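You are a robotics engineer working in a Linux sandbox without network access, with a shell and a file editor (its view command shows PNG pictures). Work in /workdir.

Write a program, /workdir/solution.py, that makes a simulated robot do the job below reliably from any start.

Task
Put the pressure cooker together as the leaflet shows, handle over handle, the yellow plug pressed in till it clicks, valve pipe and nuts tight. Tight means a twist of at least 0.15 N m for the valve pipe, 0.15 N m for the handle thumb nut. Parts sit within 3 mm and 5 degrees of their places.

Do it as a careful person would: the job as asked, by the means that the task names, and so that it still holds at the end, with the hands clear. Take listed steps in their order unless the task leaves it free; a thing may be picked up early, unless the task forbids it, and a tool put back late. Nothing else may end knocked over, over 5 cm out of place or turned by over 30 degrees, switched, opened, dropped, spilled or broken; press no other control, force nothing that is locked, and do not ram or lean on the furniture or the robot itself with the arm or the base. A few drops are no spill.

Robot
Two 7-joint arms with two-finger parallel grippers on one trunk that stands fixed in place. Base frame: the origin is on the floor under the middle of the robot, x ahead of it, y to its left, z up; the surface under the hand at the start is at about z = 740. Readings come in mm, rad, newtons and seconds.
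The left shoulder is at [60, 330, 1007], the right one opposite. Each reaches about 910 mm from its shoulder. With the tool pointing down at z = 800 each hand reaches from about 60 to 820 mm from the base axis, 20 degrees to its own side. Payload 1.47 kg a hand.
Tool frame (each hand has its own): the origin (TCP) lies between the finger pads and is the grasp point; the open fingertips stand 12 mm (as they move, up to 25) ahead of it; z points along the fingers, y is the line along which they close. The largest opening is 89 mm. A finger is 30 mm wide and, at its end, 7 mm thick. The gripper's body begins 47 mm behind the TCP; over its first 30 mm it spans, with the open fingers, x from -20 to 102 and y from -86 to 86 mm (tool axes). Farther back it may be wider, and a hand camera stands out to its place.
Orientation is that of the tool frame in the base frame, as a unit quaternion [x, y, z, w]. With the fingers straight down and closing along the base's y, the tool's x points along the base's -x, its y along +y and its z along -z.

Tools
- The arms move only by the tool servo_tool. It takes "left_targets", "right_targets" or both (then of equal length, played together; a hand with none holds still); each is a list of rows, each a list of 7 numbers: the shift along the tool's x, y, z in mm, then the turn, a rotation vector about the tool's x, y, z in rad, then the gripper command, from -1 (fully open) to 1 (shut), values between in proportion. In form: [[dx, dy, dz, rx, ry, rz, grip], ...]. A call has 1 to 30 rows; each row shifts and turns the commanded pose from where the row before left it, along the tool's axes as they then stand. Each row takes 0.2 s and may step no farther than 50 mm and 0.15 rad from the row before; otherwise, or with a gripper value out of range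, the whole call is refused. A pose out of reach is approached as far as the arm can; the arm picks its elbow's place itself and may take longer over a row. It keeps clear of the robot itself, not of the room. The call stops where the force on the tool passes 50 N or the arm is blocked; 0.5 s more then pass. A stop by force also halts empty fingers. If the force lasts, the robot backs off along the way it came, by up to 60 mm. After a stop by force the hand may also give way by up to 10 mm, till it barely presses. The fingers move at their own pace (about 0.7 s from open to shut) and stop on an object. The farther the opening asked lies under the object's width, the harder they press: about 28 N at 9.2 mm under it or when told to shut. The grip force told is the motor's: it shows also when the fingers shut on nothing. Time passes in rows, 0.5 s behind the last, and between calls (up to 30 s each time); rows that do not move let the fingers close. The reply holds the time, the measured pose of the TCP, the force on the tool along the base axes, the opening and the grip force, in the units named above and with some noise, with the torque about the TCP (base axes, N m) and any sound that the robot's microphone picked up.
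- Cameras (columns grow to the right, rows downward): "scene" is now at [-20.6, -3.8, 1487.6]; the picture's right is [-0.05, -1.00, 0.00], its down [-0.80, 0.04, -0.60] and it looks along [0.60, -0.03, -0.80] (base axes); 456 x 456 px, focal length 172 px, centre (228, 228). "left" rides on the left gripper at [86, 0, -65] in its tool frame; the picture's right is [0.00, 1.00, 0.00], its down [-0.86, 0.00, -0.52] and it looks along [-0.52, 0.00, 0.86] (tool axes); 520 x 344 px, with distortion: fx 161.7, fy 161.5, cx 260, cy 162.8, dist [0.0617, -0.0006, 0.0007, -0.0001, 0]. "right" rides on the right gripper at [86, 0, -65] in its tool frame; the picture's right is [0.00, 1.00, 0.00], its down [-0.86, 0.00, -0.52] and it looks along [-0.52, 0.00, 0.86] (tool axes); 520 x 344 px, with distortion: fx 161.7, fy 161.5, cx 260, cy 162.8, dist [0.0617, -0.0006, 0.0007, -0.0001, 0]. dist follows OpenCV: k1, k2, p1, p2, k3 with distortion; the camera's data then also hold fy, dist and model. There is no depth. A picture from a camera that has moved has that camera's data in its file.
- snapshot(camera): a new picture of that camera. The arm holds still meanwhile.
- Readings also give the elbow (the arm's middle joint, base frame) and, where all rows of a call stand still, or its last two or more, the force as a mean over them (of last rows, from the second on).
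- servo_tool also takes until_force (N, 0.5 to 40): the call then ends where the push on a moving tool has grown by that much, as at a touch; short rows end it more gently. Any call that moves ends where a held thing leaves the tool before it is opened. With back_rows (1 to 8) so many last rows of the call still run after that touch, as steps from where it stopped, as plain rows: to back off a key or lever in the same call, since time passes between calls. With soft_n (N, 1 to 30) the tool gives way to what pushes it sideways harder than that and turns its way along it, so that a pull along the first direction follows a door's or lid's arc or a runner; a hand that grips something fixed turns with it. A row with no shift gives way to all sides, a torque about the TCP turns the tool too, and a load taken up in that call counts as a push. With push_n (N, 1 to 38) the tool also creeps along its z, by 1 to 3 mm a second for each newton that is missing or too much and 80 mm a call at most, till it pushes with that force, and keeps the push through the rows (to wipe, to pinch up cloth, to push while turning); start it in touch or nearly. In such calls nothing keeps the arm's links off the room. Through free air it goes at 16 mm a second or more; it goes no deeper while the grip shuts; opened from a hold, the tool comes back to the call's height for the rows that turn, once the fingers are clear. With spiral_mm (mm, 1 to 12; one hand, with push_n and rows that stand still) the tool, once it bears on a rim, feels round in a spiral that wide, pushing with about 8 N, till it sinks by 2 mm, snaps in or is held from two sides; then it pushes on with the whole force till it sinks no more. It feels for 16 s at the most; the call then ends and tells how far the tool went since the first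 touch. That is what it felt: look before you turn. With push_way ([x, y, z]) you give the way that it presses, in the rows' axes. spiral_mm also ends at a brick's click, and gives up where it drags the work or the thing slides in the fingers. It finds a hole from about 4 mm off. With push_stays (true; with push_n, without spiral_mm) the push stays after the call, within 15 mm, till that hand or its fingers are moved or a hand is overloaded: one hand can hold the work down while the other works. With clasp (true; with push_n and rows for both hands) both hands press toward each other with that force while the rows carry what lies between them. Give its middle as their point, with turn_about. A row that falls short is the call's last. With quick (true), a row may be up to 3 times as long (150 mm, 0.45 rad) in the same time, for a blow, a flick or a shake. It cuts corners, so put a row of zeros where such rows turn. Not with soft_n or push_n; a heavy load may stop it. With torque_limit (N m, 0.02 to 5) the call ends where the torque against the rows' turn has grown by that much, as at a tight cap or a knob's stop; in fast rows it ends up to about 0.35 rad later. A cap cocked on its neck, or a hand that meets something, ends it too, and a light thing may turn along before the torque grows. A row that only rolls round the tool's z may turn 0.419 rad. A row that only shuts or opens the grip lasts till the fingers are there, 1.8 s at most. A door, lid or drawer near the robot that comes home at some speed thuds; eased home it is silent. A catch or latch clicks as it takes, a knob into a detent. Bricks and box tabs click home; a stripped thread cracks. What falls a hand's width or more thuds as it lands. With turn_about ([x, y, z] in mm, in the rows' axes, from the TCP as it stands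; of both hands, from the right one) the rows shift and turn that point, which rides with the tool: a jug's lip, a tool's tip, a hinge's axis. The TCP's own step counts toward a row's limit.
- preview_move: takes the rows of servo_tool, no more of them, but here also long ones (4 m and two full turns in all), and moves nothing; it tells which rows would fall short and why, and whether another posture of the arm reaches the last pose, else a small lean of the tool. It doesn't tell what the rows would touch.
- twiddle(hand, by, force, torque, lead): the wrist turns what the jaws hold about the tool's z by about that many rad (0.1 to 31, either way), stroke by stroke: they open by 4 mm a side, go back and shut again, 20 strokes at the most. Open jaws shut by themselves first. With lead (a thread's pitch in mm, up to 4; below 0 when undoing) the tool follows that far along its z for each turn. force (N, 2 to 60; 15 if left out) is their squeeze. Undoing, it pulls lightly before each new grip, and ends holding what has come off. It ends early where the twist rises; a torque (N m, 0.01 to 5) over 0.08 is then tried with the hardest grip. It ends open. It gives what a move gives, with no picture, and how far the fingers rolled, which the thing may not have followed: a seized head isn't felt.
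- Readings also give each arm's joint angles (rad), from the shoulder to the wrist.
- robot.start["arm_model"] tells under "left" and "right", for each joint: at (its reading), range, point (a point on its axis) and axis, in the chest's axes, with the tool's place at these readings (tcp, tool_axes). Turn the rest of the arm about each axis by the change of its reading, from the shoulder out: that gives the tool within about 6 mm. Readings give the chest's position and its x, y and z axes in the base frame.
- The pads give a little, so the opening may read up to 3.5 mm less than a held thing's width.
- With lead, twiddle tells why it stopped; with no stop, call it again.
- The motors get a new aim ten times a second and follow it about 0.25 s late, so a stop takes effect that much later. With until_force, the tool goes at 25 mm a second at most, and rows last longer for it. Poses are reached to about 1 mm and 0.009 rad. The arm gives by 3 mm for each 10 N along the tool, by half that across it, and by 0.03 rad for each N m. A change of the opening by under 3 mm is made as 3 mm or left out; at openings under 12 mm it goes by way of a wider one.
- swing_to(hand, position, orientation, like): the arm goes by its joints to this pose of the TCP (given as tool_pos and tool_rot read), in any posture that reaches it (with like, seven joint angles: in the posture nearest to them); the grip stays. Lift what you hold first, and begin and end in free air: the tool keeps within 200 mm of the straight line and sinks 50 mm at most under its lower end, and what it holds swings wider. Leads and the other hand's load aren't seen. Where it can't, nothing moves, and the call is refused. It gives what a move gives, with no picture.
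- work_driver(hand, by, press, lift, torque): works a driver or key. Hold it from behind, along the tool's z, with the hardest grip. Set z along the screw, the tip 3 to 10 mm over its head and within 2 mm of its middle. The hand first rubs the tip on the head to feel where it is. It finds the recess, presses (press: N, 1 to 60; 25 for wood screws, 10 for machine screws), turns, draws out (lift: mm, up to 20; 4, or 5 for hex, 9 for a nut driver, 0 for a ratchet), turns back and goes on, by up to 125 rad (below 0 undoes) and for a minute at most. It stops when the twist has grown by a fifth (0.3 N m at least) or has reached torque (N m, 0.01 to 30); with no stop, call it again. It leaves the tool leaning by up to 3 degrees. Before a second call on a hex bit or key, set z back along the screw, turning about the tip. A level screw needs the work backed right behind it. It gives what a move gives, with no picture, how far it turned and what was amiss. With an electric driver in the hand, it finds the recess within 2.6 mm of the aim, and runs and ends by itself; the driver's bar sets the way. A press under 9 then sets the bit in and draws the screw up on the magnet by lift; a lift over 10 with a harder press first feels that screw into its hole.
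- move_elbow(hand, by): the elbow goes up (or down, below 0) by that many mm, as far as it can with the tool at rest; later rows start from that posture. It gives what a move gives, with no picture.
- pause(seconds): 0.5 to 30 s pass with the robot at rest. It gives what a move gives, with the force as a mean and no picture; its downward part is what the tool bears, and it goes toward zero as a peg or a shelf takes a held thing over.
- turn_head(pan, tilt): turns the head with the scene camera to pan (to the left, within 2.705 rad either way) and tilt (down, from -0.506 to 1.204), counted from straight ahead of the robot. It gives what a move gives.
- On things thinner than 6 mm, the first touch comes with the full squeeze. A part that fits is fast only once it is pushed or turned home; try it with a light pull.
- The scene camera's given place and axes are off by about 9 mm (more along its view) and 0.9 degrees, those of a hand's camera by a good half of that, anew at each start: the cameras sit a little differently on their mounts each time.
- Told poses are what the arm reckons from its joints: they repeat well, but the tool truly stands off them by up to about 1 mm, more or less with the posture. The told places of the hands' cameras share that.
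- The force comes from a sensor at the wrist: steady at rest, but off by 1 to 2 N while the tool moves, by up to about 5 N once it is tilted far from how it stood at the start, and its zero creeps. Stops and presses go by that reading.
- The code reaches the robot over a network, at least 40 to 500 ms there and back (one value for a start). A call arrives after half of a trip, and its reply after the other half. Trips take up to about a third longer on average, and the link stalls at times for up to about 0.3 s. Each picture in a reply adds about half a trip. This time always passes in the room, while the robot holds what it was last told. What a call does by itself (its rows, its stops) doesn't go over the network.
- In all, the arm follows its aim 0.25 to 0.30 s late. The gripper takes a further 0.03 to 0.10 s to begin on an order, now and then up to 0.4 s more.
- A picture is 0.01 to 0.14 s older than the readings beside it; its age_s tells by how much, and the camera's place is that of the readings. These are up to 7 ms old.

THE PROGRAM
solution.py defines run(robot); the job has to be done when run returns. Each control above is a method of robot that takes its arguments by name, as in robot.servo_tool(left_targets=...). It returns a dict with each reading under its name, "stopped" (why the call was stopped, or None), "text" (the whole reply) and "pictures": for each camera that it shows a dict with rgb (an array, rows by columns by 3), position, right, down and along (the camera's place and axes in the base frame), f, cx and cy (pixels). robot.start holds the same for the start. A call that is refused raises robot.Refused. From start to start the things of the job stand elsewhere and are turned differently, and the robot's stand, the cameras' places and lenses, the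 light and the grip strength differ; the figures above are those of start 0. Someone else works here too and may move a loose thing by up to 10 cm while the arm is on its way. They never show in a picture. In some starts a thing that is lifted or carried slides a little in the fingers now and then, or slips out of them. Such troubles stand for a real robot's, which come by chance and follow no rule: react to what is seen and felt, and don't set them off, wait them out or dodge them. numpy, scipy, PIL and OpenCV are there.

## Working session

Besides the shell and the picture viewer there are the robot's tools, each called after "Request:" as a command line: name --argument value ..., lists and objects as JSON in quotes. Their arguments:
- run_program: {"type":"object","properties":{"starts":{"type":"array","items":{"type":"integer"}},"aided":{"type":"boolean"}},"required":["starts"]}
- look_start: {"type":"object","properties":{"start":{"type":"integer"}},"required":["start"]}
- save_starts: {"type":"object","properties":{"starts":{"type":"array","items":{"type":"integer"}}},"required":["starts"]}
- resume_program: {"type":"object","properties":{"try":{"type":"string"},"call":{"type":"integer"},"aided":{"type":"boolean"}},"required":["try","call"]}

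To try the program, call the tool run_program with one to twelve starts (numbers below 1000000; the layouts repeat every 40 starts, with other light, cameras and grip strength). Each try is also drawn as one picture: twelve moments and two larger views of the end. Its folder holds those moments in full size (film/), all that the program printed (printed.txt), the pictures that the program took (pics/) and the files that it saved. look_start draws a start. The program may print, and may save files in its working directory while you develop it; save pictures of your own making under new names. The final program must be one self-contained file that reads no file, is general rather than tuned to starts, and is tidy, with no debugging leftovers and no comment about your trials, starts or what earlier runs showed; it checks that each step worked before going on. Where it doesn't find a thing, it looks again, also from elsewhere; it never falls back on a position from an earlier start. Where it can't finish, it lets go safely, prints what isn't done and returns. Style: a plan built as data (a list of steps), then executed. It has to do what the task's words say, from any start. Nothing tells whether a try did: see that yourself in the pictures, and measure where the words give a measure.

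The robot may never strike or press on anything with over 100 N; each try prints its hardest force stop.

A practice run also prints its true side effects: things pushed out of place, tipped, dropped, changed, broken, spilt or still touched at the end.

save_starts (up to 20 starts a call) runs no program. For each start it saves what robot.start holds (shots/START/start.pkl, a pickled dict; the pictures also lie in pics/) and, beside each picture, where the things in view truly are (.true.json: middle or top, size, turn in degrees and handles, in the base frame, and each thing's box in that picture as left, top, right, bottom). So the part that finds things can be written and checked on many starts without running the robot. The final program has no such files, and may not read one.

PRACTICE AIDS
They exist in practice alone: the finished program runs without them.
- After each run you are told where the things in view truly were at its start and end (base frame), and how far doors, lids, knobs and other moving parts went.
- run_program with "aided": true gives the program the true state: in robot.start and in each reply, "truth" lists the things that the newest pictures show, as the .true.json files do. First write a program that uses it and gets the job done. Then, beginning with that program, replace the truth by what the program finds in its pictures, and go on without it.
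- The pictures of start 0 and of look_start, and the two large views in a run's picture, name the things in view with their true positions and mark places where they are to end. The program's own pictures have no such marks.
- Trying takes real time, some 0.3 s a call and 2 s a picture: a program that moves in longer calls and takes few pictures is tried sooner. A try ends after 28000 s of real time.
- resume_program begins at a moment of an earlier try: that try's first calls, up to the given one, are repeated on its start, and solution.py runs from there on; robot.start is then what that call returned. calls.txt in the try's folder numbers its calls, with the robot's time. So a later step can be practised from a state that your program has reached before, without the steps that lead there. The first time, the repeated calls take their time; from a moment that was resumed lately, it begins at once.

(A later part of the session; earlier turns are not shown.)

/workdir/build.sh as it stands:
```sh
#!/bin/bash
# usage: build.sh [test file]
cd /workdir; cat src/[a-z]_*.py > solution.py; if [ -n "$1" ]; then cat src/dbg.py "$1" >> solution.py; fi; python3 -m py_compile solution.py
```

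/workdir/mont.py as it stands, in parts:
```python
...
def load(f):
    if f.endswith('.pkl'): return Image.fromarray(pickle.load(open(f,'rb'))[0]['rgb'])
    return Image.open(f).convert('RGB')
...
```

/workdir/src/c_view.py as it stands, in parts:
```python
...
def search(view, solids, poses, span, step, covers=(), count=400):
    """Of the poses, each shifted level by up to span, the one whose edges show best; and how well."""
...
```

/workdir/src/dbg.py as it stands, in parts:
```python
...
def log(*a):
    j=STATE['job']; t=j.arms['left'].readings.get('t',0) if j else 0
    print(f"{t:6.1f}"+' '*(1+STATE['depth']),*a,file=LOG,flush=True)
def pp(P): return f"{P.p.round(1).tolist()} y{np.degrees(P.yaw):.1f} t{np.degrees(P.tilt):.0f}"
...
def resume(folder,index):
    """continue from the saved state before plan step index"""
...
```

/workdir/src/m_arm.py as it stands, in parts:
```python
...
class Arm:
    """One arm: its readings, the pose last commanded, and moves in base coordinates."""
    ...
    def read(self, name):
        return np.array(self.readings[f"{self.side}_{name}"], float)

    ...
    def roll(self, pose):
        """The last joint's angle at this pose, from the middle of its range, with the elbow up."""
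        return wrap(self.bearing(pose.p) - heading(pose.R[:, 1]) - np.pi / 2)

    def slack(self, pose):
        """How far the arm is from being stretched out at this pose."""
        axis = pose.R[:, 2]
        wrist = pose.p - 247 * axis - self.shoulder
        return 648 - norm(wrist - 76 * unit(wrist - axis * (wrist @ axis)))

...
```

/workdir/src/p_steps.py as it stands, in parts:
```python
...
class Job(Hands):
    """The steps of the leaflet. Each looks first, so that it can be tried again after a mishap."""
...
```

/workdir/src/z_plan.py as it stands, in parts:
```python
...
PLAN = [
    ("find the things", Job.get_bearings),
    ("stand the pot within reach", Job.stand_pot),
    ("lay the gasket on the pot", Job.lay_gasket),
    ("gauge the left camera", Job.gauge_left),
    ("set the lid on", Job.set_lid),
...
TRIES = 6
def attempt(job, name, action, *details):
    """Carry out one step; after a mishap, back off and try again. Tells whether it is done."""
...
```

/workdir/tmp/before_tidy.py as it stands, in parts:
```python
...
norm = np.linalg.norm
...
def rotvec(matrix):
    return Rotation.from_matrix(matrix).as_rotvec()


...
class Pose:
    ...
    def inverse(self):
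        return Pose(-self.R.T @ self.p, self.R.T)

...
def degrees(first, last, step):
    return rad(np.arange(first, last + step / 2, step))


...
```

```bash
cd /workdir && grep -n "=====" runs/062_start20/log.txt | head -12; ls tmp/*.py | tail -30; cat tmp/x0.py; sed -n '150,170p' runs/062_start20/calls.txt
```

```text
1:   0.0  ===== find the things
24:  47.0  ===== stand the pot within reach
48:  83.2  ===== lay the gasket on the pot
83: 152.2  ===== gauge the left camera
106: 190.3  ===== set the lid on
134: 245.7  ===== turn the lid's bracket over the pot's handle
143: 253.1  ===== set the plug in its socket
189: 339.5  ===== set the plug in its socket
234: 427.3  ===== set the plug in its socket
290: 594.1  ===== press the plug home
303: 611.3  ===== put the washer on
340: 655.2  ===== screw the valve pipe tight
tmp/q2.py
tmp/q3.py
tmp/q4.py
tmp/q5.py
tmp/q6.py
tmp/sl2.py
tmp/slips.py
tmp/sp.py
tmp/sp2.py
tmp/sp3.py
tmp/st1.py
tmp/st2.py
tmp/t1.py
tmp/t10.py
tmp/t11.py
tmp/t12.py
tmp/t13.py
tmp/t2.py
tmp/t3.py
tmp/t4.py
tmp/t5.py
tmp/t6.py
tmp/t7.py
tmp/t8.py
tmp/t9.py
tmp/tg.py
tmp/w1.py
tmp/w2.py
tmp/x0.py
tmp/x1.py

150 253.1 s pause
151 253.1 s snapshot
152 255.3 s servo_tool
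153 256.4 s pause
154 256.4 s snapshot
155 259.4 s servo_tool
156 260.6 s servo_tool
157 261.6 s pause
158 261.7 s snapshot
159 264.2 s servo_tool
160 265.7 s servo_tool
161 266.8 s pause
162 266.9 s snapshot
163 270.0 s servo_tool
164 271.2 s servo_tool
165 272.2 s pause
166 272.3 s snapshot
167 275.5 s servo_tool
168 276.7 s servo_tool
169 277.8 s pause
170 277.8 s snapshot
```

```bash
cd /workdir && cat > tmp/y1.py <<'E'
resume('062_start20',6); del PLAN[1:]; TRIES=1
_f=Arm.follow
def _follow(self,poses,**o):
    r=_f(self,poses,**o)
    off=poses[-1].inverse()@self.tool
    if STATE['job'].load: log('F',len(poses),pp(poses[-1]),'off',off.p,np.degrees(rotvec(off.R)),'J',self.read('joint angles').round(2).tolist(),'slack',round(self.slack(poses[-1])),'roll',round(self.roll(poses[-1]),2),r['text'][:200].replace('\n',' ') if norm(off.p)>3 else '')
    return r
Arm.follow=_follow
_run0=run
def run(robot):
    job=Job(robot); attempt(job,*PLAN[0])
E
./build.sh tmp/y1.py; python3 - <<'E'
import pickle
s=pickle.load(open('/workdir/shots/0/start.pkl','rb'))
print([j['range'] for j in s['arm_model']['right']['joints']] if 'joints' in s['arm_model']['right'] else s['arm_model']['right'])
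E
```

```text
{'at': [-1.48266, 0.83881, 1.92911, 1.86628, -0.77074, 1.62595, -2.59862], 'range': [[-3.05433, 3.05433], [-2.02458, 2.05949], [-3.05433, 3.05433], [-0.05236, 3.15905], [-3.05433, 3.05433], [-1.65806, 3.10669], [-3.05433, 3.05433]], 'point': [[60.0, -330.0, 0.0], [60.0, -330.0, 0.0], [79.2, -547.1, 195.8], [127.1, -530.5, 209.5], [444.9, -400.9, 283.8], [444.9, -400.9, 283.8], [509.8, -361.3, 186.8]], 'axis': [[0.0, 0.0, 1.0], [0.9961, 0.088, 0.0], [0.0655, -0.7409, 0.6684], [-0.4045, 0.5926, 0.6965], [0.8536, 0.5181, 0.0549], [-0.5189, 0.8548, 0.0012], [-0.0008, 0.0009, -1.0]], 'slides': [False, False, False, False, False, False, False], 'tcp': [509.6, -361.2, 37.0], 'tool_axes': [[-1.0, -0.0027, 0.0008], [-0.0027, 1.0, 0.0009], [-0.0008, 0.0009, -1.0]]}
```

Request:
resume_program --try "062_start20" --call 151 --aided true

```text
start 20: the program ran to its end; ended at 401 s after 125 calls; force stops 0; side effects: none; picture: runs/063_start20/film.png
truly, at the start (base frame, mm): small pressure cooker pot middle [636.0, 90.0, 805.0], turned 178.0 degrees; lid gasket middle [665.0, -235.0, 756.0], turned -90.0 degrees; small pressure cooker lid middle [669.0, 369.0, 767.0], turned 57.0 degrees; valve washer middle [690.0, -200.0, 753.0], turned -90.0 degrees; valve weight middle [625.0, -235.0, 757.0], turned -90.0 degrees; lid handle middle [480.0, 395.0, 753.0], turned -101.0 degrees; safety plug middle [519.0, -185.0, 752.0], turned 65.0 degrees; valve pipe middle [685.0, -270.0, 759.0], turned -90.0 degrees; handle thumb nut middle [479.0, -286.0, 752.0], turned -81.0 degrees; handle thumb nut middle [523.0, -316.0, 752.0], turned 126.0 degrees; brown tray middle [603.0, 372.0, 746.0], turned -101.0 degrees; beige tray middle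 [615.0, -235.0, 746.0], turned -90.0 degrees
truly, at the end (base frame, mm): small pressure cooker pot middle [507.0, 50.0, 805.0], turned 121.0 degrees; lid gasket middle [543.0, -11.0, 861.0], turned -90.0 degrees; small pressure cooker lid middle [531.0, 10.0, 877.0], turned 120.0 degrees; valve washer middle [690.0, -200.0, 753.0], turned -90.0 degrees; valve weight middle [625.0, -235.0, 757.0], turned -90.0 degrees; lid handle middle [480.0, 395.0, 753.0], turned -101.0 degrees; safety plug middle [568.0, -53.0, 885.0], turned -128.0 degrees; valve pipe middle [685.0, -270.0, 759.0], turned -90.0 degrees; handle thumb nut middle [479.0, -286.0, 752.0], turned -81.0 degrees; handle thumb nut middle [523.0, -316.0, 752.0], turned 126.0 degrees; brown tray middle [603.0, 372.0, 746.0], turned -101.0 degrees; beige tray middle [615.0, -235.0, 746.0], turned -90.0 degrees
```

```bash
cd /workdir && grep -E " F |take|insert|!!|identify|look" runs/063_start20/log.txt | grep -v "^ *[0-9.]* *\. " | sed -e 's/  */ /g; s/, /,/g' | cut -c1-250 | head -24
```

```text
 256.4 look #1 right [510.3,-86.9,952.2] y30.3 t180 w 20.1 | 
 260.9 look #2 right [615.3,-270.5,822.7] y0.0 t180 w 20.1 | weight[625,-235,757]y-90t0 pipe[685,-270,759]y-90t0
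 265.2 look #3 right [615.4,-375.2,822.9] y0.0 t180 w 20.1 | 
 265.2 identify valve pipe [683.9,-268.9,744.0] y0.0 t0 [ 683.9 -268.9 758.6]
 270.8 look #4 right [448.4,-186.7,822.7] y0.0 t180 w 20.1 | plug[518,-184,752]y156t90
 276.3 look #5 right [448.6,-292.1,822.9] y0.0 t180 w 20.1 | nut[479,-286,752]y-81t0 nut[523,-316,752]y126t0
 276.3 identify plug [521.3,-173.8,751.9] y-117.5 t90 [ 516.8 -182.4 751.9]
 276.3 > take right plug [521.3,-173.8,751.9] y-117.5 t90 ([508.2,-199.0,770.8] y-117.5 t172,31.80,15.80)
 284.5 look #6 right [508.1,-199.5,802.8] y-117.4 t172 w 32.0 | plug[518,-184,752]y156t90 nut[479,-286,752]y-81t0
 290.4 < take [-25.9,0.0,21.7] y0.2 t98
 291.5 F 3 [508.3,-199.2,794.6] y-117.5 t172 off [ 0.4 0.4 -0.6] [-0.2 -0.4 -0. ] J [0.21,0.23,0.05,2.34,0.21,0.48,2.13] slack 279 roll 2.33 
 297.6 F 27 [553.3,-64.2,959.3] y40.4 t98 off [ 0.4 0.8 -0.6] [ 0. -0. 0.] J [0.55,0.04,-0.15,2.48,2.74,0.84,-2.9] slack 342 roll -0.2 
 298.4 F 1 [553.3,-64.2,925.5] y40.4 t98 off [0.4 0.2 0.1] [0. 0.1 0.2] J [0.55,0.13,-0.15,2.48,2.76,0.95,-2.93] slack 338 roll -0.2 
 299.5 look #7 right [552.5,-64.3,926.1] y39.4 t98 w 15.6 | gasket[543,-11,861]y-90t0 lid[531,10,877]y120t0 plug[570,-55,909]y-128t1
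 299.5 > insert [567.1,-52.6,874.6] y40.0 t0 seat plug
 300.5 F 1 [553.3,-64.2,917.5] y40.4 t98 off [-0.2 -0.3 -0.6] [ 0.2 -0. 0.2] J [0.55,0.16,-0.15,2.49,2.77,0.97,-2.94] slack 337 roll -0.2 
 301.3 F 1 [553.6,-64.1,917.5] y40.0 t98 off [ 0. 0. -0.] [-0.1 0. 0.1] J [0.54,0.16,-0.15,2.48,2.77,0.97,-2.94] slack 337 roll -0.21 
 302.1 F 1 [553.3,-64.1,917.5] y39.9 t98 off [0.2 0.1 0.1] [ 0.1 -0.1 0.1] J [0.54,0.16,-0.15,2.48,2.77,0.97,-2.94] slack 337 roll -0.2 
 304.8 F 12 [553.4,-64.1,900.2] y39.8 t98 off [ 8.3 -0. -1. ] [0.1 0.5 0. ] J [0.54,0.19,-0.15,2.49,2.77,1.01,-2.95] slack 334 roll -0.2 t: 304.8 left_tool_pos: [397.6,449.4,1021.7] left_tool_rot: [1.0,0.001,0.002,-0.001] left_force: [0.1,0.7,0.3] le
 306.7 F 1 [553.5,-64.0,913.9] y39.5 t97 off [ 0.3 0.3 -0. ] [-0. -0.3 -0.4] J [0.54,0.17,-0.15,2.49,2.77,0.99,-2.95] slack 336 roll -0.21 
 307.5 F 1 [552.9,-64.5,914.0] y40.4 t98 off [-0.1 -0.5 -0.6] [ 0. -0.2 -0.1] J [0.54,0.16,-0.15,2.49,2.77,0.98,-2.94] slack 337 roll -0.2 
 308.3 F 1 [553.3,-64.5,914.0] y40.5 t98 off [-0.1 -0.2 0.1] [ 0.1 -0.2 0. ] J [0.54,0.17,-0.15,2.48,2.77,0.98,-2.94] slack 336 roll -0.2 
 309.1 F 1 [553.0,-64.7,914.0] y40.4 t98 off [-0.1 -0.1 0.5] [-0. -0.1 -0.1] J [0.54,0.17,-0.15,2.48,2.77,0.98,-2.94] slack 337 roll -0.21 
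 310.0 F 1 [552.8,-64.8,913.9] y40.5 t98 off [-0.2 0.2 -0.9] [ 0.1 -0.1 0.1] J [0.54,0.16,-0.15,2.49,2.76,0.98,-2.94] slack 337 roll -0.21 
```

```bash
cd /workdir && cat > tmp/fl.py <<'E'
import glob,re,pickle,numpy as np
for f in sorted(glob.glob('runs/0[56]*/log.txt')):
    L=open(f).read().split('\n')
    for i,l in enumerate(L):
        if '> insert' in l and ('plug' in l or 'pipe' in l or 'nut' in l or 'weight' in l):
            j=max(k for k in range(i) if 'look #' in L[k])
            m=re.search(r'look #(\d+) (\w+) \[.*?\] y(\S+) t(\d+)',L[j])
            if int(m[4])>130: continue
            p,tr=pickle.load(open(f.replace('log.txt','v%03d.pkl'%int(m[1])),'rb'))
            if 'joints' not in p: continue
            e=next((k for k in range(i+1,len(L)) if '< insert' in L[k] or '! insert' in L[k]),len(L)-1)
            n=sum('until_force' in x for x in L[i:e])
            goal=np.array(eval(re.search(r'insert (\[.*?\])',l)[1])); kind=l.split('seat ')[1]
            t=[t for t in tr or [] if kind.split()[-1] in t['name'] and t['centre'][2]>890]
            off=(np.array(t[0]['centre'])-goal)*(1,1,0) if t else np.zeros(3)*np.nan
            R=p['tool'][1]
            print(f[5:-8],kind[-4:],'J567',p['joints'][4:].round(1),'pecks',n,'off y,z',(R.T@off)[1:].round(1))
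E
python3 tmp/fl.py
```

```text
051_start12 plug J567 [ 2.7  1.  -2.9] pecks 1 off y,z [-1.9  0.8]
051_start20 plug J567 [ 2.7  0.9 -2.9] pecks 8 off y,z [4.1 0.5]
051_start24 plug J567 [-0.1 -1.3 -1. ] pecks 23 off y,z [-3.3  1.3]
051_start29 plug J567 [-0.  -1.3 -0.5] pecks 1 off y,z [0.6 0.6]
051_start32 plug J567 [-0.1 -1.4 -0.5] pecks 2 off y,z [0.4 0.3]
051_start34 plug J567 [ 3.   0.8 -3.1] pecks 1 off y,z [ 0.1 -0.6]
051_start34 ight J567 [ 0.1 -1.1 -0.6] pecks 1 off y,z [-0.8 -0.8]
051_start37 plug J567 [ 3.1  0.9 -2.9] pecks 20 off y,z [-1.2 -0.2]
051_start39 plug J567 [-0.1 -1.3 -0.8] pecks 5 off y,z [-0.5 -0.9]
051_start5 plug J567 [ 2.9  0.9 -2.9] pecks 1 off y,z [-1.3 -0.3]
056_start11 plug J567 [-0.1 -1.4  0.5] pecks 1 off y,z [ 0.9 -1.8]
056_start11 pipe J567 [ 0.1 -1.3  0.3] pecks 8 off y,z [1. 1.]
056_start12 plug J567 [-0.1 -1.3 -0.8] pecks 1 off y,z [-2.6 -0. ]
056_start13 plug J567 [-0.2 -1.  -1.2] pecks 23 off y,z [-1.7 -0.6]
056_start2 plug J567 [ 3.   0.9 -3.1] pecks 3 off y,z [-0.7 -1.7]
056_start20 plug J567 [ 2.8  1.  -2.9] pecks 6 off y,z [4.9 1. ]
056_start22 plug J567 [-0.  -1.3 -1.1] pecks 1 off y,z [-1. -1.]
056_start31 plug J567 [-0.  -1.3 -1.2] pecks 1 off y,z [-1.4 -1. ]
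056_start32 plug J567 [-0.1 -1.4 -0.6] pecks 2 off y,z [0.3 0.4]
056_start33 pipe J567 [-0.  -1.2 -1.1] pecks 1 off y,z [0.4 0.5]
056_start36 plug J567 [-0.1 -1.3 -0.9] pecks 1 off y,z [ 1.1 -1. ]
056_start36 pipe J567 [ 0.1 -1.4 -0.5] pecks 1 off y,z [ 0.6 -1.8]
056_start38 plug J567 [ 2.9  0.9 -2.9] pecks 1 off y,z [ 0.3 -0.9]
056_start5 plug J567 [ 0.  -1.4 -0.9] pecks 1 off y,z [ 0.7 -0.2]
058_start110 plug J567 [ 3.   0.9 -2.9] pecks 2 off y,z [-1.6 -0.9]
058_start115 plug J567 [-0.1 -1.3 -0.8] pecks 1 off y,z [-0.7 -1.4]
058_start81 plug J567 [-0.1 -1.3 -0.7] pecks 1 off y,z [0.6 1.1]
058_start82 plug J567 [-0.1 -1.3 -0.9] pecks 1 off y,z [-0.9 -1.3]
058_start86 plug J567 [ 3.   0.9 -3.1] pecks 1 off y,z [-0.2  0.1]
058_start88 plug J567 [-0.  -1.3 -1. ] pecks 1 off y,z [ 0.3 -0.4]
058_start89 plug J567 [-0.1 -1.3 -0.6] pecks 9 off y,z [-0.9 -1.1]
058_start90 plug J567 [ 0.1 -1.3 -0.8] pecks 1 off y,z [-1.6 -0.7]
058_start94 plug J567 [ 2.9  0.9 -2.8] pecks 1 off y,z [-0.7 -0.4]
059_start101 plug J567 [ 2.9  0.9 -3. ] pecks 1 off y,z [0.4 0.9]
059_start103 plug J567 [ 0.  -1.3 -0.4] pecks 1 off y,z [-0.1 -0.6]
059_start113 pipe J567 [ 0.2 -1.4 -0.3] pecks 1 off y,z [ 0.3 -0.4]
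059_start116 plug J567 [-0.  -1.4  0.5] pecks 7 off y,z [0.3 0.5]
059_start116 pipe J567 [ 0.1 -1.3  0.1] pecks 1 off y,z [-0.6  1.9]
059_start84 plug J567 [-0.1 -1.3 -0.9] pecks 1 off y,z [-0.4 -0.5]
059_start87 plug J567 [ 3.1  0.9 -3. ] pecks 5 off y,z [1.4 0.2]
059_start87 pipe J567 [ 0.1 -1.4 -0.6] pecks 2 off y,z [-0.1  0.5]
059_start91 plug J567 [-0.  -1.4 -0.8] pecks 6 off y,z [0.1 1.3]
059_start91 pipe J567 [ 0.1 -1.4 -0.5] pecks 1 off y,z [ 1.4 -1. ]
059_start95 plug J567 [ 3.   0.9 -3.1] pecks 5 off y,z [ 0.6 -0.7]
059_start96 plug J567 [-0.  -1.3 -0.6] pecks 4 off y,z [0.1 0.5]
059_start97 plug J567 [-0.1 -1.3 -0.6] pecks 1 off y,z [ 0.1 -1.3]
059_start98 plug J567 [-0.1 -1.1 -1.4] pecks 1 off y,z [1.1 0.4]
059_start99 plug J567 [ 2.7  0.9 -2.9] pecks 1 off y,z [-0.2  0.5]
062_start115 plug J567 [-0.1 -1.3 -0.8] pecks 1 off y,z [-0.6 -2.5]
062_start116 plug J567 [-0.1 -1.3 -1. ] pecks 3 off y,z [-0.1 -0.2]
062_start116 pipe J567 [ 0.1 -1.4 -0.1] pecks 1 off y,z [-0.7 -1.1]
062_start13 plug J567 [-0.1 -1.4 -0.1] pecks 1 off y,z [-1.6  0.1]
062_start20 plug J567 [ 2.8  0.9 -2.9] pecks 14 off y,z [4.2 2.3]
062_start24 plug J567 [ 3.1  0.9 -3. ] pecks 10 off y,z [-0.8  0.5]
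062_start37 plug J567 [-0.1 -1.3 -0.9] pecks 4 off y,z [-0.5  0.9]
062_start87 plug J567 [ 3.   0.9 -3. ] pecks 1 off y,z [-0.8 -1.3]
062_start87 pipe J567 [ 0.1 -1.3 -0.5] pecks 1 off y,z [-0.   0.1]
062_start91 plug J567 [-0.1 -1.3 -0.8] pecks 3 off y,z [ 0.  -0.1]
062_start91 pipe J567 [ 0.1 -1.3  0. ] pecks 1 off y,z [ 0.5 -0.1]
063_start20 plug J567 [ 2.8  0.9 -2.9] pecks 13 off y,z [3.7 0.7]
```

```bash
cd /workdir && python3 - <<'E'
import pickle,cv2,numpy as np
ims=[]
for f in ('runs/063_start20/v007.pkl','runs/063_start20/v006.pkl'):
    p,t=pickle.load(open(f,'rb'))
    im=np.ascontiguousarray(p['rgb'][60:260,160:360,::-1]); im=cv2.resize(im,None,fx=3,fy=3,interpolation=cv2.INTER_CUBIC)
    x=int((p['cx']-160+.5)*3); cv2.line(im,(x,0),(x,600),(0,0,255),1); ims.append(im); print(p['mount'],p['cx'])
cv2.imwrite('tmp/m.png',np.hstack(ims))
E
```

```text
[-1.98412833e+00  7.94121445e+00 -2.57259143e+00 -4.70065181e-03
 -9.40165591e-03  7.70110138e-03] 260.0
[-1.98412833e+00  7.94121445e+00 -2.57259143e+00 -4.70065181e-03
 -9.40165591e-03  7.70110138e-03] 260.0
```

View /workdir/tmp/m.png

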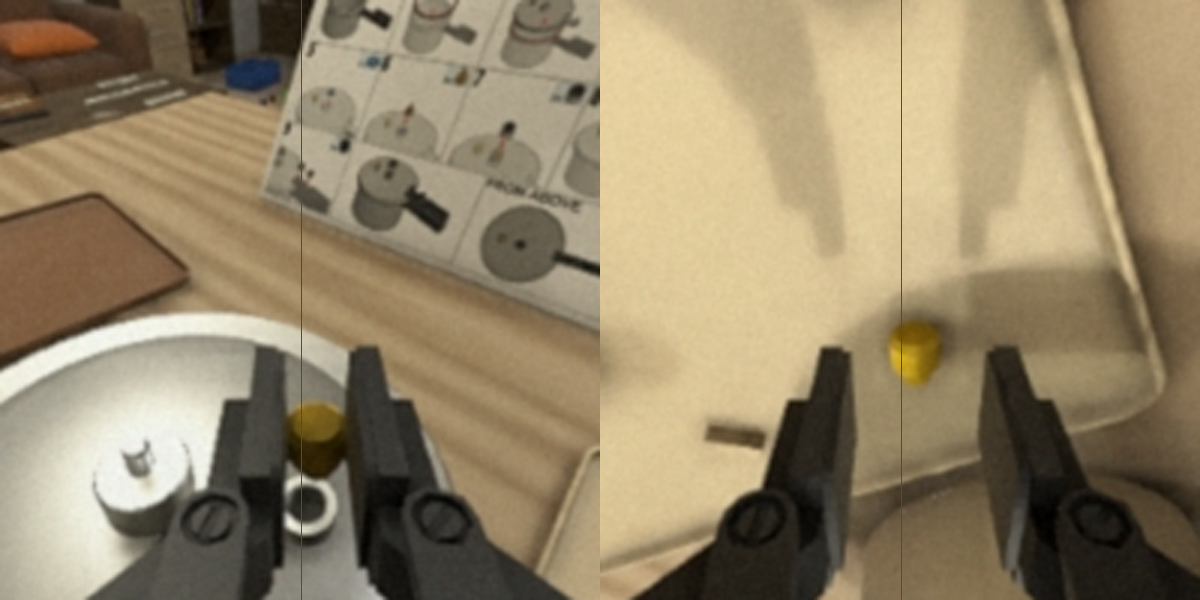

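```bash
cd /workdir && rm -rf tmp/src_ctx10 && cp -r src tmp/src_ctx10 && ./build.sh && wc -l solution.py && grep -nE "truth|open\(|pickle|import " solution.py; df -h . | tail -1
```

```text
2066 solution.py
5:from collections import namedtuple
6:from dataclasses import dataclass, field
7:from functools import lru_cache
8:from itertools import product
10:import cv2
11:import numpy as np
12:from scipy.optimize import least_squares
13:from scipy.spatial.transform import Rotation
/dev/vda        252G  8.8G   73G  11% /
```

Request:
run_program --starts '[120,121,122,123,124,125,126,127,128,129,130,131]' --aided false

```text
start 120: the program ran to its end; ended at 1585 s after 918 calls; force stops 0; side effects: none; picture: runs/064_start120/film.png
truly, at the start (base frame, mm): small pressure cooker pot middle [628.0, -70.0, 805.0], turned -27.0 degrees; lid gasket middle [663.0, -367.0, 756.0], turned -91.0 degrees; small pressure cooker lid middle [660.0, 296.0, 767.0], turned -179.0 degrees; valve washer middle [688.0, -333.0, 753.0], turned -91.0 degrees; valve weight middle [623.0, -367.0, 757.0], turned -91.0 degrees; lid handle middle [509.0, 292.0, 753.0], turned -89.0 degrees; safety plug middle [513.0, -365.0, 754.0], turned -91.0 degrees; valve pipe middle [682.0, -402.0, 759.0], turned -91.0 degrees; handle thumb nut middle [463.0, -350.0, 752.0], turned -119.0 degrees; handle thumb nut middle [518.0, -444.0, 752.0], turned -27.0 degrees
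truly, at the end (base frame, mm): small pressure cooker pot middle [509.0, 43.0, 805.0], turned 117.0 degrees; small pressure cooker lid middle [531.0, -1.0, 876.0], turned 117.0 degrees; valve washer middle [542.0, -21.0, 890.0], turned -102.0 degrees; valve weight middle [542.0, -21.0, 919.0], turned -98.0 degrees; lid handle middle [470.0, 119.0, 879.0], turned 118.0 degrees; handle thumb nut middle [480.0, 100.0, 890.0], turned 32.0 degrees; handle thumb nut middle [499.0, 62.0, 890.0], turned 71.0 degrees; beige tray middle [613.0, -366.0, 746.0], turned -91.0 degrees; brown tray middle [634.0, 295.0, 746.0], turned -89.0 degrees
The plug is home, and its click was heard.
The valve pipe has taken a twist of 0.27 N m.
put the weight on: the right arm did not get through: stopped in row 3 (right hand): the held thing left the tool; the commanded pose is now the measured one
put the weight on: the left arm did not get through: stopped in row 1 (right hand): the held thing left the tool; the commanded pose is now the measured one
The nut has taken a twist of 0.23 N m.
The nut has taken a twist of 0.22 N m.
The pressure cooker is put together.

start 121: the program ran to its end; ended at 1502 s after 830 calls; force stops 0; side effects: none; picture: runs/064_start121/film.png
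truly, at the start (base frame, mm): small pressure cooker pot middle [727.0, -32.0, 805.0], turned -91.0 degrees; lid gasket middle [660.0, -343.0, 756.0], turned -89.0 degrees; small pressure cooker lid middle [657.0, 342.0, 767.0], turned -177.0 degrees; valve washer middle [685.0, -308.0, 753.0], turned -89.0 degrees; valve weight middle [620.0, -344.0, 757.0], turned -89.0 degrees; lid handle middle [505.0, 334.0, 753.0], turned -87.0 degrees; safety plug middle [498.0, -317.0, 752.0], turned 70.0 degrees; valve pipe middle [681.0, -378.0, 759.0], turned -89.0 degrees; handle thumb nut middle [482.0, -182.0, 748.0], turned -134.0 degrees; handle thumb nut middle [530.0, -443.0, 752.0], turned -147.0 degrees; beige tray middle [610.0, -344.0, 746.0], turned -89.0 degrees
truly, at the end (base frame, mm): small pressure cooker pot middle [504.0, 43.0, 805.0], turned 118.0 degrees; small pressure cooker lid middle [527.0, -1.0, 876.0], turned 118.0 degrees; valve weight middle [539.0, -21.0, 919.0], turned -91.0 degrees; lid handle middle [463.0, 119.0, 879.0], turned 117.0 degrees; beige tray middle [611.0, -344.0, 746.0], turned -89.0 degrees; brown tray middle [630.0, 341.0, 746.0], turned -87.0 degrees; yellow t-shirt middle [711.0, -601.0, 762.0], its own corners (two of the hem, then the upper outer ends) [[661.0, -624.0, 743.0], [716.0, -595.0, 742.0], [744.0, -662.0, 741.0], [668.0, -486.0, 741.0]], the middle of its top edge [757.0, -565.0, 742.0], 22% lying open
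The plug is home, and its click was heard.
The valve pipe has taken a twist of 0.27 N m.
The nut has taken a twist of 0.30 N m.
The nut has taken a twist of 0.23 N m.
The pressure cooker is put together.

start 122: the program ran to its end; ended at 1477 s after 831 calls; force stops 0; side effects: none; picture: runs/064_start122/film.png
truly, at the start (base frame, mm): small pressure cooker pot middle [679.0, -33.0, 805.0], turned 147.0 degrees; lid gasket middle [715.0, -335.0, 756.0], turned -90.0 degrees; small pressure cooker lid middle [706.0, 313.0, 767.0], turned 179.0 degrees; valve washer middle [740.0, -300.0, 753.0], turned -90.0 degrees; valve weight middle [544.0, -305.0, 757.0], turned -158.0 degrees; lid handle middle [554.0, 315.0, 753.0], turned -91.0 degrees; safety plug middle [590.0, -332.0, 752.0], turned 89.0 degrees; valve pipe middle [735.0, -370.0, 759.0], turned -90.0 degrees; handle thumb nut middle [520.0, -245.0, 752.0], turned -101.0 degrees; handle thumb nut middle [582.0, -411.0, 752.0], turned 102.0 degrees; beige tray middle [665.0, -335.0, 746.0], turned -90.0 degrees
truly, at the end (base frame, mm): small pressure cooker pot middle [524.0, 43.0, 805.0], turned 117.0 degrees; small pressure cooker lid middle [545.0, -1.0, 876.0], turned 117.0 degrees; valve weight middle [555.0, -21.0, 919.0], turned -161.0 degrees; lid handle middle [485.0, 119.0, 879.0], turned 117.0 degrees; handle thumb nut middle [513.0, 62.0, 890.0], turned -61.0 degrees; handle thumb nut middle [495.0, 100.0, 890.0], turned -120.0 degrees; beige tray middle [665.0, -335.0, 746.0], turned -90.0 degrees; brown tray middle [679.0, 314.0, 746.0], turned -91.0 degrees
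The plug is home, and its click was heard.
The valve pipe has taken a twist of 0.29 N m.
The nut has taken a twist of 0.24 N m.
The nut has taken a twist of 0.24 N m.
The pressure cooker is put together.

start 123: the program ran to its end; ended at 1729 s after 862 calls; force stops 0; side effects: none; picture: runs/064_start123/film.png
truly, at the start (base frame, mm): small pressure cooker pot middle [678.0, -44.0, 805.0], turned -160.0 degrees; lid gasket middle [665.0, -335.0, 756.0], turned -90.0 degrees; small pressure cooker lid middle [658.0, 340.0, 767.0], turned 166.0 degrees; valve washer middle [690.0, -300.0, 753.0], turned -90.0 degrees; valve weight middle [625.0, -335.0, 757.0], turned -90.0 degrees; lid handle middle [511.0, 377.0, 753.0], turned -104.0 degrees; safety plug middle [515.0, -335.0, 754.0], turned -90.0 degrees; valve pipe middle [685.0, -370.0, 759.0], turned -90.0 degrees; handle thumb nut middle [484.0, -273.0, 752.0], turned -23.0 degrees; handle thumb nut middle [525.0, -405.0, 752.0], turned -32.0 degrees
truly, at the end (base frame, mm): small pressure cooker pot middle [508.0, 42.0, 805.0], turned 115.0 degrees; small pressure cooker lid middle [529.0, -3.0, 876.0], turned 115.0 degrees; valve weight middle [539.0, -23.0, 919.0], turned -96.0 degrees; lid handle middle [472.0, 120.0, 879.0], turned 115.0 degrees; beige tray middle [615.0, -335.0, 746.0], turned -90.0 degrees; brown tray middle [632.0, 347.0, 746.0], turned -104.0 degrees; yellow t-shirt middle [711.0, -601.0, 762.0], its own corners (two of the hem, then the upper outer ends) [[661.0, -624.0, 743.0], [716.0, -595.0, 742.0], [744.0, -662.0, 741.0], [668.0, -486.0, 741.0]], the middle of its top edge [757.0, -565.0, 742.0], 22% lying open
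The plug is home, and its click was heard.
The valve pipe has taken a twist of 0.22 N m.
put the weight on: the right arm did not get through: stopped in row 3 (right hand): the held thing left the tool; the commanded pose is now the measured one
The nut has taken a twist of 0.29 N m.
The nut has taken a twist of 0.22 N m.
The pressure cooker is put together.

start 124: the program ran to its end; ended at 1464 s after 877 calls; force stops 0; side effects: none; picture: runs/064_start124/film.png
truly, at the start (base frame, mm): small pressure cooker pot middle [711.0, 38.0, 805.0], turned -83.0 degrees; lid gasket middle [715.0, -285.0, 756.0], turned -90.0 degrees; small pressure cooker lid middle [713.0, 413.0, 767.0], turned -163.0 degrees; valve washer middle [740.0, -250.0, 753.0], turned -90.0 degrees; valve weight middle [594.0, -250.0, 757.0], turned 93.0 degrees; lid handle middle [568.0, 368.0, 753.0], turned -73.0 degrees; safety plug middle [547.0, -292.0, 752.0], turned -101.0 degrees; valve pipe middle [735.0, -320.0, 759.0], turned -90.0 degrees; handle thumb nut middle [521.0, -184.0, 752.0], turned 171.0 degrees; handle thumb nut middle [571.0, -382.0, 752.0], turned 124.0 degrees; beige tray middle [665.0, -285.0, 746.0], turned -90.0 degrees
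truly, at the end (base frame, mm): small pressure cooker pot middle [518.0, 43.0, 805.0], turned 118.0 degrees; small pressure cooker lid middle [540.0, -1.0, 876.0], turned 118.0 degrees; valve washer middle [551.0, -21.0, 890.0], turned -92.0 degrees; valve weight middle [551.0, -21.0, 919.0], turned 96.0 degrees; lid handle middle [476.0, 119.0, 879.0], turned 118.0 degrees; handle thumb nut middle [487.0, 99.0, 890.0], turned -58.0 degrees; handle thumb nut middle [507.0, 62.0, 890.0], turned -62.0 degrees; brown tray middle [688.0, 405.0, 746.0], turned -73.0 degrees; beige tray middle [665.0, -285.0, 746.0], turned -90.0 degrees
The plug is home, and its click was heard.
screw the valve pipe tight: the valve pipe is no longer where it was seen
The valve pipe has taken a twist of 0.29 N m.
The nut has taken a twist of 0.22 N m.
The nut has taken a twist of 0.27 N m.
The pressure cooker is put together.

start 125: the program ran to its end; ended at 1408 s after 881 calls; force stops 0; side effects: none; picture: runs/064_start125/film.png
truly, at the start (base frame, mm): small pressure cooker pot middle [617.0, 77.0, 805.0], turned -90.0 degrees; lid gasket middle [660.0, -244.0, 756.0], turned -93.0 degrees; small pressure cooker lid middle [640.0, 394.0, 767.0], turned -175.0 degrees; valve washer middle [687.0, -210.0, 753.0], turned -93.0 degrees; valve weight middle [498.0, -299.0, 757.0], turned 99.0 degrees; lid handle middle [489.0, 380.0, 753.0], turned -85.0 degrees; safety plug middle [490.0, -331.0, 752.0], turned -159.0 degrees; valve pipe middle [678.0, -280.0, 759.0], turned -93.0 degrees; handle thumb nut middle [511.0, -137.0, 752.0], turned 35.0 degrees; handle thumb nut middle [527.0, -245.0, 752.0], turned 14.0 degrees; beige tray middle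 [610.0, -241.0, 746.0], turned -93.0 degrees; brown tray middle [613.0, 392.0, 746.0], turned -85.0 degrees
truly, at the end (base frame, mm): small pressure cooker pot middle [507.0, 85.0, 805.0], turned 115.0 degrees; small pressure cooker lid middle [527.0, 39.0, 876.0], turned 115.0 degrees; valve washer middle [537.0, 19.0, 890.0], turned -103.0 degrees; valve weight middle [537.0, 19.0, 919.0], turned 81.0 degrees; lid handle middle [471.0, 162.0, 879.0], turned 115.0 degrees; handle thumb nut middle [480.0, 142.0, 890.0], turned 135.0 degrees; handle thumb nut middle [498.0, 104.0, 890.0], turned 33.0 degrees; brown tray middle [613.0, 392.0, 746.0], turned -85.0 degrees; beige tray middle [611.0, -242.0, 746.0], turned -93.0 degrees; yellow t-shirt middle [712.0, -501.0, 762.0], its own corners (two of the hem, then the upper outer ends) [[661.0, -524.0, 743.0], [716.0, -495.0, 742.0], [744.0, -562.0, 741.0], [668.0, -386.0, 741.0]], the middle of its top edge [757.0, -465.0, 742.0], 22% lying open
The plug is home, and its click was heard.
The valve pipe has taken a twist of 0.29 N m.
The nut has taken a twist of 0.26 N m.
The nut has taken a twist of 0.21 N m.
The pressure cooker is put together.

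start 126: the program ran to its end; ended at 1340 s after 797 calls; force stops 0; side effects: none; picture: runs/064_start126/film.png
truly, at the start (base frame, mm): small pressure cooker pot middle [676.0, -27.0, 805.0], turned -83.0 degrees; lid gasket middle [715.0, -335.0, 756.0], turned -90.0 degrees; small pressure cooker lid middle [691.0, 300.0, 767.0], turned 180.0 degrees; valve washer middle [740.0, -300.0, 753.0], turned -90.0 degrees; valve weight middle [578.0, -308.0, 757.0], turned -154.0 degrees; lid handle middle [540.0, 299.0, 753.0], turned -90.0 degrees; safety plug middle [595.0, -395.0, 752.0], turned -168.0 degrees; valve pipe middle [735.0, -370.0, 759.0], turned -90.0 degrees; handle thumb nut middle [552.0, -252.0, 752.0], turned -78.0 degrees; handle thumb nut middle [559.0, -357.0, 752.0], turned 22.0 degrees; beige tray middle [665.0, -335.0, 746.0], turned -90.0 degrees
truly, at the end (base frame, mm): small pressure cooker pot middle [522.0, 42.0, 805.0], turned 121.0 degrees; small pressure cooker lid middle [545.0, 0.0, 876.0], turned 121.0 degrees; valve weight middle [557.0, -20.0, 919.0], turned -174.0 degrees; lid handle middle [476.0, 117.0, 879.0], turned 120.0 degrees; beige tray middle [665.0, -336.0, 746.0], turned -90.0 degrees; brown tray middle [665.0, 300.0, 746.0], turned -90.0 degrees
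The plug is home, and its click was heard.
The valve pipe has taken a twist of 0.21 N m.
The nut has taken a twist of 0.21 N m.
The nut has taken a twist of 0.22 N m.
The pressure cooker is put together.

start 127: the program ran to its end; ended at 1385 s after 882 calls; force stops 0; side effects: none; picture: runs/064_start127/film.png
truly, at the start (base frame, mm): small pressure cooker pot middle [674.0, -9.0, 805.0], turned -15.0 degrees; lid gasket middle [715.0, -335.0, 756.0], turned -90.0 degrees; small pressure cooker lid middle [694.0, 282.0, 767.0], turned 179.0 degrees; valve washer middle [740.0, -300.0, 753.0], turned -90.0 degrees; valve weight middle [675.0, -335.0, 757.0], turned -90.0 degrees; lid handle middle [542.0, 284.0, 753.0], turned -91.0 degrees; safety plug middle [561.0, -358.0, 752.0], turned -177.0 degrees; valve pipe middle [825.0, -194.0, 751.0], turned -154.0 degrees; handle thumb nut middle [534.0, -183.0, 748.0], turned 26.0 degrees; handle thumb nut middle [560.0, -395.0, 752.0], turned -90.0 degrees; beige tray middle [665.0, -335.0, 746.0], turned -90.0 degrees
truly, at the end (base frame, mm): small pressure cooker pot middle [533.0, 52.0, 805.0], turned 112.0 degrees; small pressure cooker lid middle [551.0, 6.0, 876.0], turned 112.0 degrees; valve weight middle [559.0, -16.0, 919.0], turned -97.0 degrees; lid handle middle [501.0, 132.0, 879.0], turned 112.0 degrees; beige tray middle [665.0, -335.0, 746.0], turned -90.0 degrees; brown tray middle [667.0, 283.0, 746.0], turned -91.0 degrees
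The plug is home, and its click was heard.
The valve pipe has taken a twist of 0.27 N m.
The nut has taken a twist of 0.23 N m.
The nut has taken a twist of -0.01 N m.
The nut has taken a twist of 0.27 N m.
The pressure cooker is put together.

start 128: the program ran to its end; ended at 1398 s after 841 calls; force stops 0; side effects: none; picture: runs/064_start128/film.png
truly, at the start (base frame, mm): small pressure cooker pot middle [747.0, 15.0, 805.0], turned -155.0 degrees; lid gasket middle [715.0, -285.0, 756.0], turned -90.0 degrees; small pressure cooker lid middle [701.0, 340.0, 767.0], turned 172.0 degrees; valve washer middle [740.0, -250.0, 753.0], turned -90.0 degrees; valve weight middle [675.0, -285.0, 757.0], turned -90.0 degrees; lid handle middle [548.0, 387.0, 753.0], turned 86.0 degrees; safety plug middle [575.0, -264.0, 752.0], turned -40.0 degrees; valve pipe middle [735.0, -320.0, 759.0], turned -90.0 degrees; handle thumb nut middle [522.0, -253.0, 752.0], turned 104.0 degrees; handle thumb nut middle [568.0, -339.0, 752.0], turned 88.0 degrees
truly, at the end (base frame, mm): small pressure cooker pot middle [529.0, 48.0, 805.0], turned 120.0 degrees; small pressure cooker lid middle [551.0, 6.0, 876.0], turned 120.0 degrees; valve weight middle [562.0, -14.0, 919.0], turned -91.0 degrees; lid handle middle [484.0, 124.0, 879.0], turned 120.0 degrees; brown tray middle [674.0, 344.0, 746.0], turned -98.0 degrees; beige tray middle [665.0, -285.0, 746.0], turned -90.0 degrees
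The plug is home, and its click was heard.
The valve pipe has taken a twist of 0.22 N m.
The nut has taken a twist of 0.23 N m.
The nut has taken a twist of 0.28 N m.
The pressure cooker is put together.

start 129: the program ran to its end; ended at 1335 s after 851 calls; force stops 0; side effects: none; picture: runs/064_start129/film.png
truly, at the start (base frame, mm): small pressure cooker pot middle [656.0, -22.0, 805.0], turned 168.0 degrees; lid gasket middle [665.0, -285.0, 756.0], turned -90.0 degrees; small pressure cooker lid middle [645.0, 348.0, 767.0], turned 177.0 degrees; valve washer middle [690.0, -250.0, 753.0], turned -90.0 degrees; valve weight middle [625.0, -285.0, 757.0], turned -90.0 degrees; lid handle middle [494.0, 356.0, 753.0], turned -93.0 degrees; safety plug middle [505.0, -386.0, 752.0], turned -10.0 degrees; valve pipe middle [685.0, -320.0, 759.0], turned -90.0 degrees; handle thumb nut middle [533.0, -230.0, 752.0], turned 93.0 degrees; handle thumb nut middle [535.0, -338.0, 752.0], turned -109.0 degrees; beige tray middle [615.0, -285.0, 746.0], turned -90.0 degrees
truly, at the end (base frame, mm): small pressure cooker pot middle [509.0, 43.0, 805.0], turned 119.0 degrees; small pressure cooker lid middle [532.0, 3.0, 876.0], turned 119.0 degrees; valve weight middle [544.0, -16.0, 919.0], turned -91.0 degrees; lid handle middle [466.0, 121.0, 879.0], turned 120.0 degrees; handle thumb nut middle [498.0, 65.0, 890.0], turned -168.0 degrees; handle thumb nut middle [477.0, 102.0, 890.0], turned 24.0 degrees; brown tray middle [619.0, 350.0, 746.0], turned -93.0 degrees; beige tray middle [616.0, -285.0, 746.0], turned -90.0 degrees; yellow t-shirt middle [712.0, -551.0, 762.0], its own corners (two of the hem, then the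 upper outer ends) [[661.0, -574.0, 743.0], [716.0, -545.0, 742.0], [744.0, -612.0, 741.0], [668.0, -436.0, 741.0]], the middle of its top edge [757.0, -515.0, 742.0], 22% lying open
The plug is home, and its click was heard.
The valve pipe has taken a twist of 0.27 N m.
The nut has taken a twist of 0.22 N m.
The nut has taken a twist of 0.27 N m.
The pressure cooker is put together.

start 130: the program ran to its end; ended at 1433 s after 846 calls; force stops 0; side effects: none; picture: runs/064_start130/film.png
truly, at the start (base frame, mm): small pressure cooker pot middle [670.0, 45.0, 805.0], turned -166.0 degrees; lid gasket middle [715.0, -285.0, 756.0], turned -90.0 degrees; small pressure cooker lid middle [708.0, 354.0, 767.0], turned 176.0 degrees; valve washer middle [740.0, -250.0, 753.0], turned -90.0 degrees; valve weight middle [675.0, -285.0, 757.0], turned -90.0 degrees; lid handle middle [556.0, 365.0, 753.0], turned -94.0 degrees; safety plug middle [581.0, -279.0, 752.0], turned -146.0 degrees; valve pipe middle [735.0, -320.0, 759.0], turned -90.0 degrees; handle thumb nut middle [561.0, -125.0, 748.0], turned -12.0 degrees; handle thumb nut middle [595.0, -382.0, 752.0], turned 173.0 degrees
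truly, at the end (base frame, mm): small pressure cooker pot middle [530.0, 106.0, 805.0], turned 114.0 degrees; small pressure cooker lid middle [550.0, 61.0, 876.0], turned 114.0 degrees; valve weight middle [559.0, 40.0, 919.0], turned -91.0 degrees; lid handle middle [494.0, 185.0, 879.0], turned 114.0 degrees; handle thumb nut middle [503.0, 164.0, 890.0], turned -152.0 degrees; brown tray middle [681.0, 356.0, 746.0], turned -94.0 degrees; beige tray middle [665.0, -285.0, 746.0], turned -90.0 degrees
The plug is home, and its click was heard.
The valve pipe has taken a twist of 0.25 N m.
The nut has taken a twist of 0.24 N m.
The nut has taken a twist of 0.24 N m.
The pressure cooker is put together.

start 131: the program ran to its end; ended at 1204 s after 726 calls; force stops 0; side effects: none; picture: runs/064_start131/film.png
truly, at the start (base frame, mm): small pressure cooker pot middle [639.0, 62.0, 805.0], turned -29.0 degrees; lid gasket middle [665.0, -285.0, 756.0], turned -90.0 degrees; small pressure cooker lid middle [648.0, 377.0, 767.0], turned -179.0 degrees; valve washer middle [690.0, -250.0, 753.0], turned -90.0 degrees; valve weight middle [625.0, -285.0, 757.0], turned -90.0 degrees; lid handle middle [497.0, 375.0, 753.0], turned -89.0 degrees; safety plug middle [534.0, -311.0, 752.0], turned -123.0 degrees; valve pipe middle [829.0, -345.0, 751.0], turned 37.0 degrees; handle thumb nut middle [464.0, -335.0, 752.0], turned -132.0 degrees; handle thumb nut middle [501.0, -247.0, 752.0], turned -101.0 degrees; beige tray middle [615.0, -285.0, 746.0], turned -90.0 degrees
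truly, at the end (base frame, mm): small pressure cooker pot middle [506.0, 42.0, 805.0], turned 119.0 degrees; small pressure cooker lid middle [528.0, 1.0, 877.0], turned 121.0 degrees; valve washer middle [690.0, -250.0, 753.0], turned -90.0 degrees; valve weight middle [625.0, -285.0, 757.0], turned -90.0 degrees; lid handle middle [497.0, 375.0, 753.0], turned -89.0 degrees; safety plug middle [533.0, -310.0, 752.0], turned 146.0 degrees; handle thumb nut middle [464.0, -335.0, 752.0], turned -132.0 degrees; handle thumb nut middle [501.0, -247.0, 752.0], turned -101.0 degrees; brown tray middle [622.0, 376.0, 746.0], turned -89.0 degrees; beige tray middle [615.0, -285.0, 746.0], turned -90.0 degrees; yellow t-shirt middle [712.0, -551.0, 762.0], its own corners (two of the hem, then the upper outer ends) [[661.0, -574.0, 743.0], [716.0, -545.0, 742.0], [744.0, -612.0, 741.0], [668.0, -436.0, 741.0]], the middle of its top edge [757.0, -515.0, 742.0], 22% lying open
set the plug in its socket: the plug was not found
set the plug in its socket: the plug was not found
set the plug in its socket: the plug was not found
set the plug in its socket: the plug was not found
set the plug in its socket: the plug was not found
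set the plug in its socket: the plug was not found
Not done: set the plug in its socket; press the plug home; put the washer on; screw the valve pipe tight; see that the lid still sits true; turn the lid back over the pot's handle; put the weight on; put the lid handle on; screw the inner thumb nut tight; screw the outer thumb nut tight; see that the weight is still on; see that handle stands over handle
```

```bash
cd /workdir && ls runs/064_start131/pics | head -70 | tr '\n' ' '; echo; cat src/e_find.py | sed -n '/^def \(tint\|blobs\|small_parts\|coverage\|colour\)/,/^$/p' | head -5; grep -n "tint\|TINT" src/[a-e]_*.py | head -40
```

```text
000_left.json 000_left.png 000_right.json 000_right.png 000_scene.json 000_scene.png 004_left.json 004_left.png 008_right.json 008_right.png 013_right.json 013_right.png 018_right.json 018_right.png 022_right.json 022_right.png 025_right.json 025_right.png 029_right.json 029_right.png 032_right.json 032_right.png 036_right.json 036_right.png 042_right.json 042_right.png 056_right.json 056_right.png 060_right.json 060_right.png 065_right.json 065_right.png 069_right.json 069_right.png 073_right.json 073_right.png 079_right.json 079_right.png 088_right.json 088_right.png 101_right.json 101_right.png 105_right.json 105_right.png 109_right.json 109_right.png 112_right.json 112_right.png 117_left.json 117_left.png 121_left.json 121_left.png 124_left.json 124_left.png 127_left.json 127_left.png 131_left.json 131_left.png 134_left.json 134_left.png 137_right.json 137_right.png 142_right.json 142_right.png 147_left.json 147_left.png 152_left.json 152_left.png 157_left.json 157_left.png 
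def tinted(view, tint):
    """Which pixels have this tint."""
    if tint not in view.masks:
        on_table = in_work_area(view.ground(TABLE + 8))
        mask = tint(cv2.GaussianBlur(view.rgb, (0, 0), 0.7), np.median(view.rgb[on_table | ~on_table.any()], 0))
src/b_solids.py:171:    """A kind of thing. The solids in the slice telling have this tint.
src/b_solids.py:177:    tint: object = None
src/e_find.py:12:def tinted(view, tint):
src/e_find.py:13:    """Which pixels have this tint."""
src/e_find.py:14:    if tint not in view.masks:
src/e_find.py:16:        mask = tint(cv2.GaussianBlur(view.rgb, (0, 0), 0.7), np.median(view.rgb[on_table | ~on_table.any()], 0))
src/e_find.py:17:        view.masks[tint] = cv2.morphologyEx(mask.astype(np.uint8), cv2.MORPH_CLOSE, np.ones((3, 3))) > 0
src/e_find.py:18:    return view.masks[tint]
src/e_find.py:22:    """Which of the points the thing at pose hides from eye with its tinted solids, and which with the others."""
src/e_find.py:31:    """The share of the thing's tinted faces, at pose, that have their tint in the view."""
src/e_find.py:35:    return float(tinted(view, kind.tint)[top:bottom, left:right][inside].sum() / max(inside.sum(), 40))
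src/e_find.py:38:def blobs(view, tint, areas, covers=()):
src/e_find.py:39:    """The pixel places of each patch of this tint that shows whole, and the area of the table that it covers."""
src/e_find.py:42:    count, labels = cv2.connectedComponents(tinted(view, tint).astype(np.uint8))
src/e_find.py:76:def evidence(view, p, tint):
src/e_find.py:77:    """A patch of the floor behind a part at p, and how much each of its points speaks for this tint and for steel."""
src/e_find.py:80:    soft, level = cv2.GaussianBlur(tinted(view, tint).astype(np.float32), (0, 0), 1), RIM_LEVEL[tint]
src/e_find.py:82:    steel = sample(tinted(view, grey).astype(np.float32), uv) * (1 - own)
src/e_find.py:87:def match_shapes(views, p, tint):
src/e_find.py:88:    """For each part of this tint and each way it can rest near p, the pose that explains most of the views.
src/e_find.py:92:    patches, matches = [evidence(view, p, tint) for view in views], []
src/e_find.py:103:    for kind in (kind for kind in SMALL if kind.tint is tint):
src/e_find.py:112:    for tint in (yellow, blue, black, grey):
src/e_find.py:113:        for blob, area in blobs(view, tint, (80, 1500), covers):
src/e_find.py:116:                match = match_shapes([view], on_floor(p), black if tint is grey else tint)[0]
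src/e_find.py:124:def identify(views, p, tint):
src/e_find.py:125:    """The small part near p whose tint and edges fit the close views best."""
src/e_find.py:132:    return max(map(rated, match_shapes(views, p, tint)), key=lambda rating: rating[0])[1]
src/e_find.py:165:    if thing.kind.tint:
```

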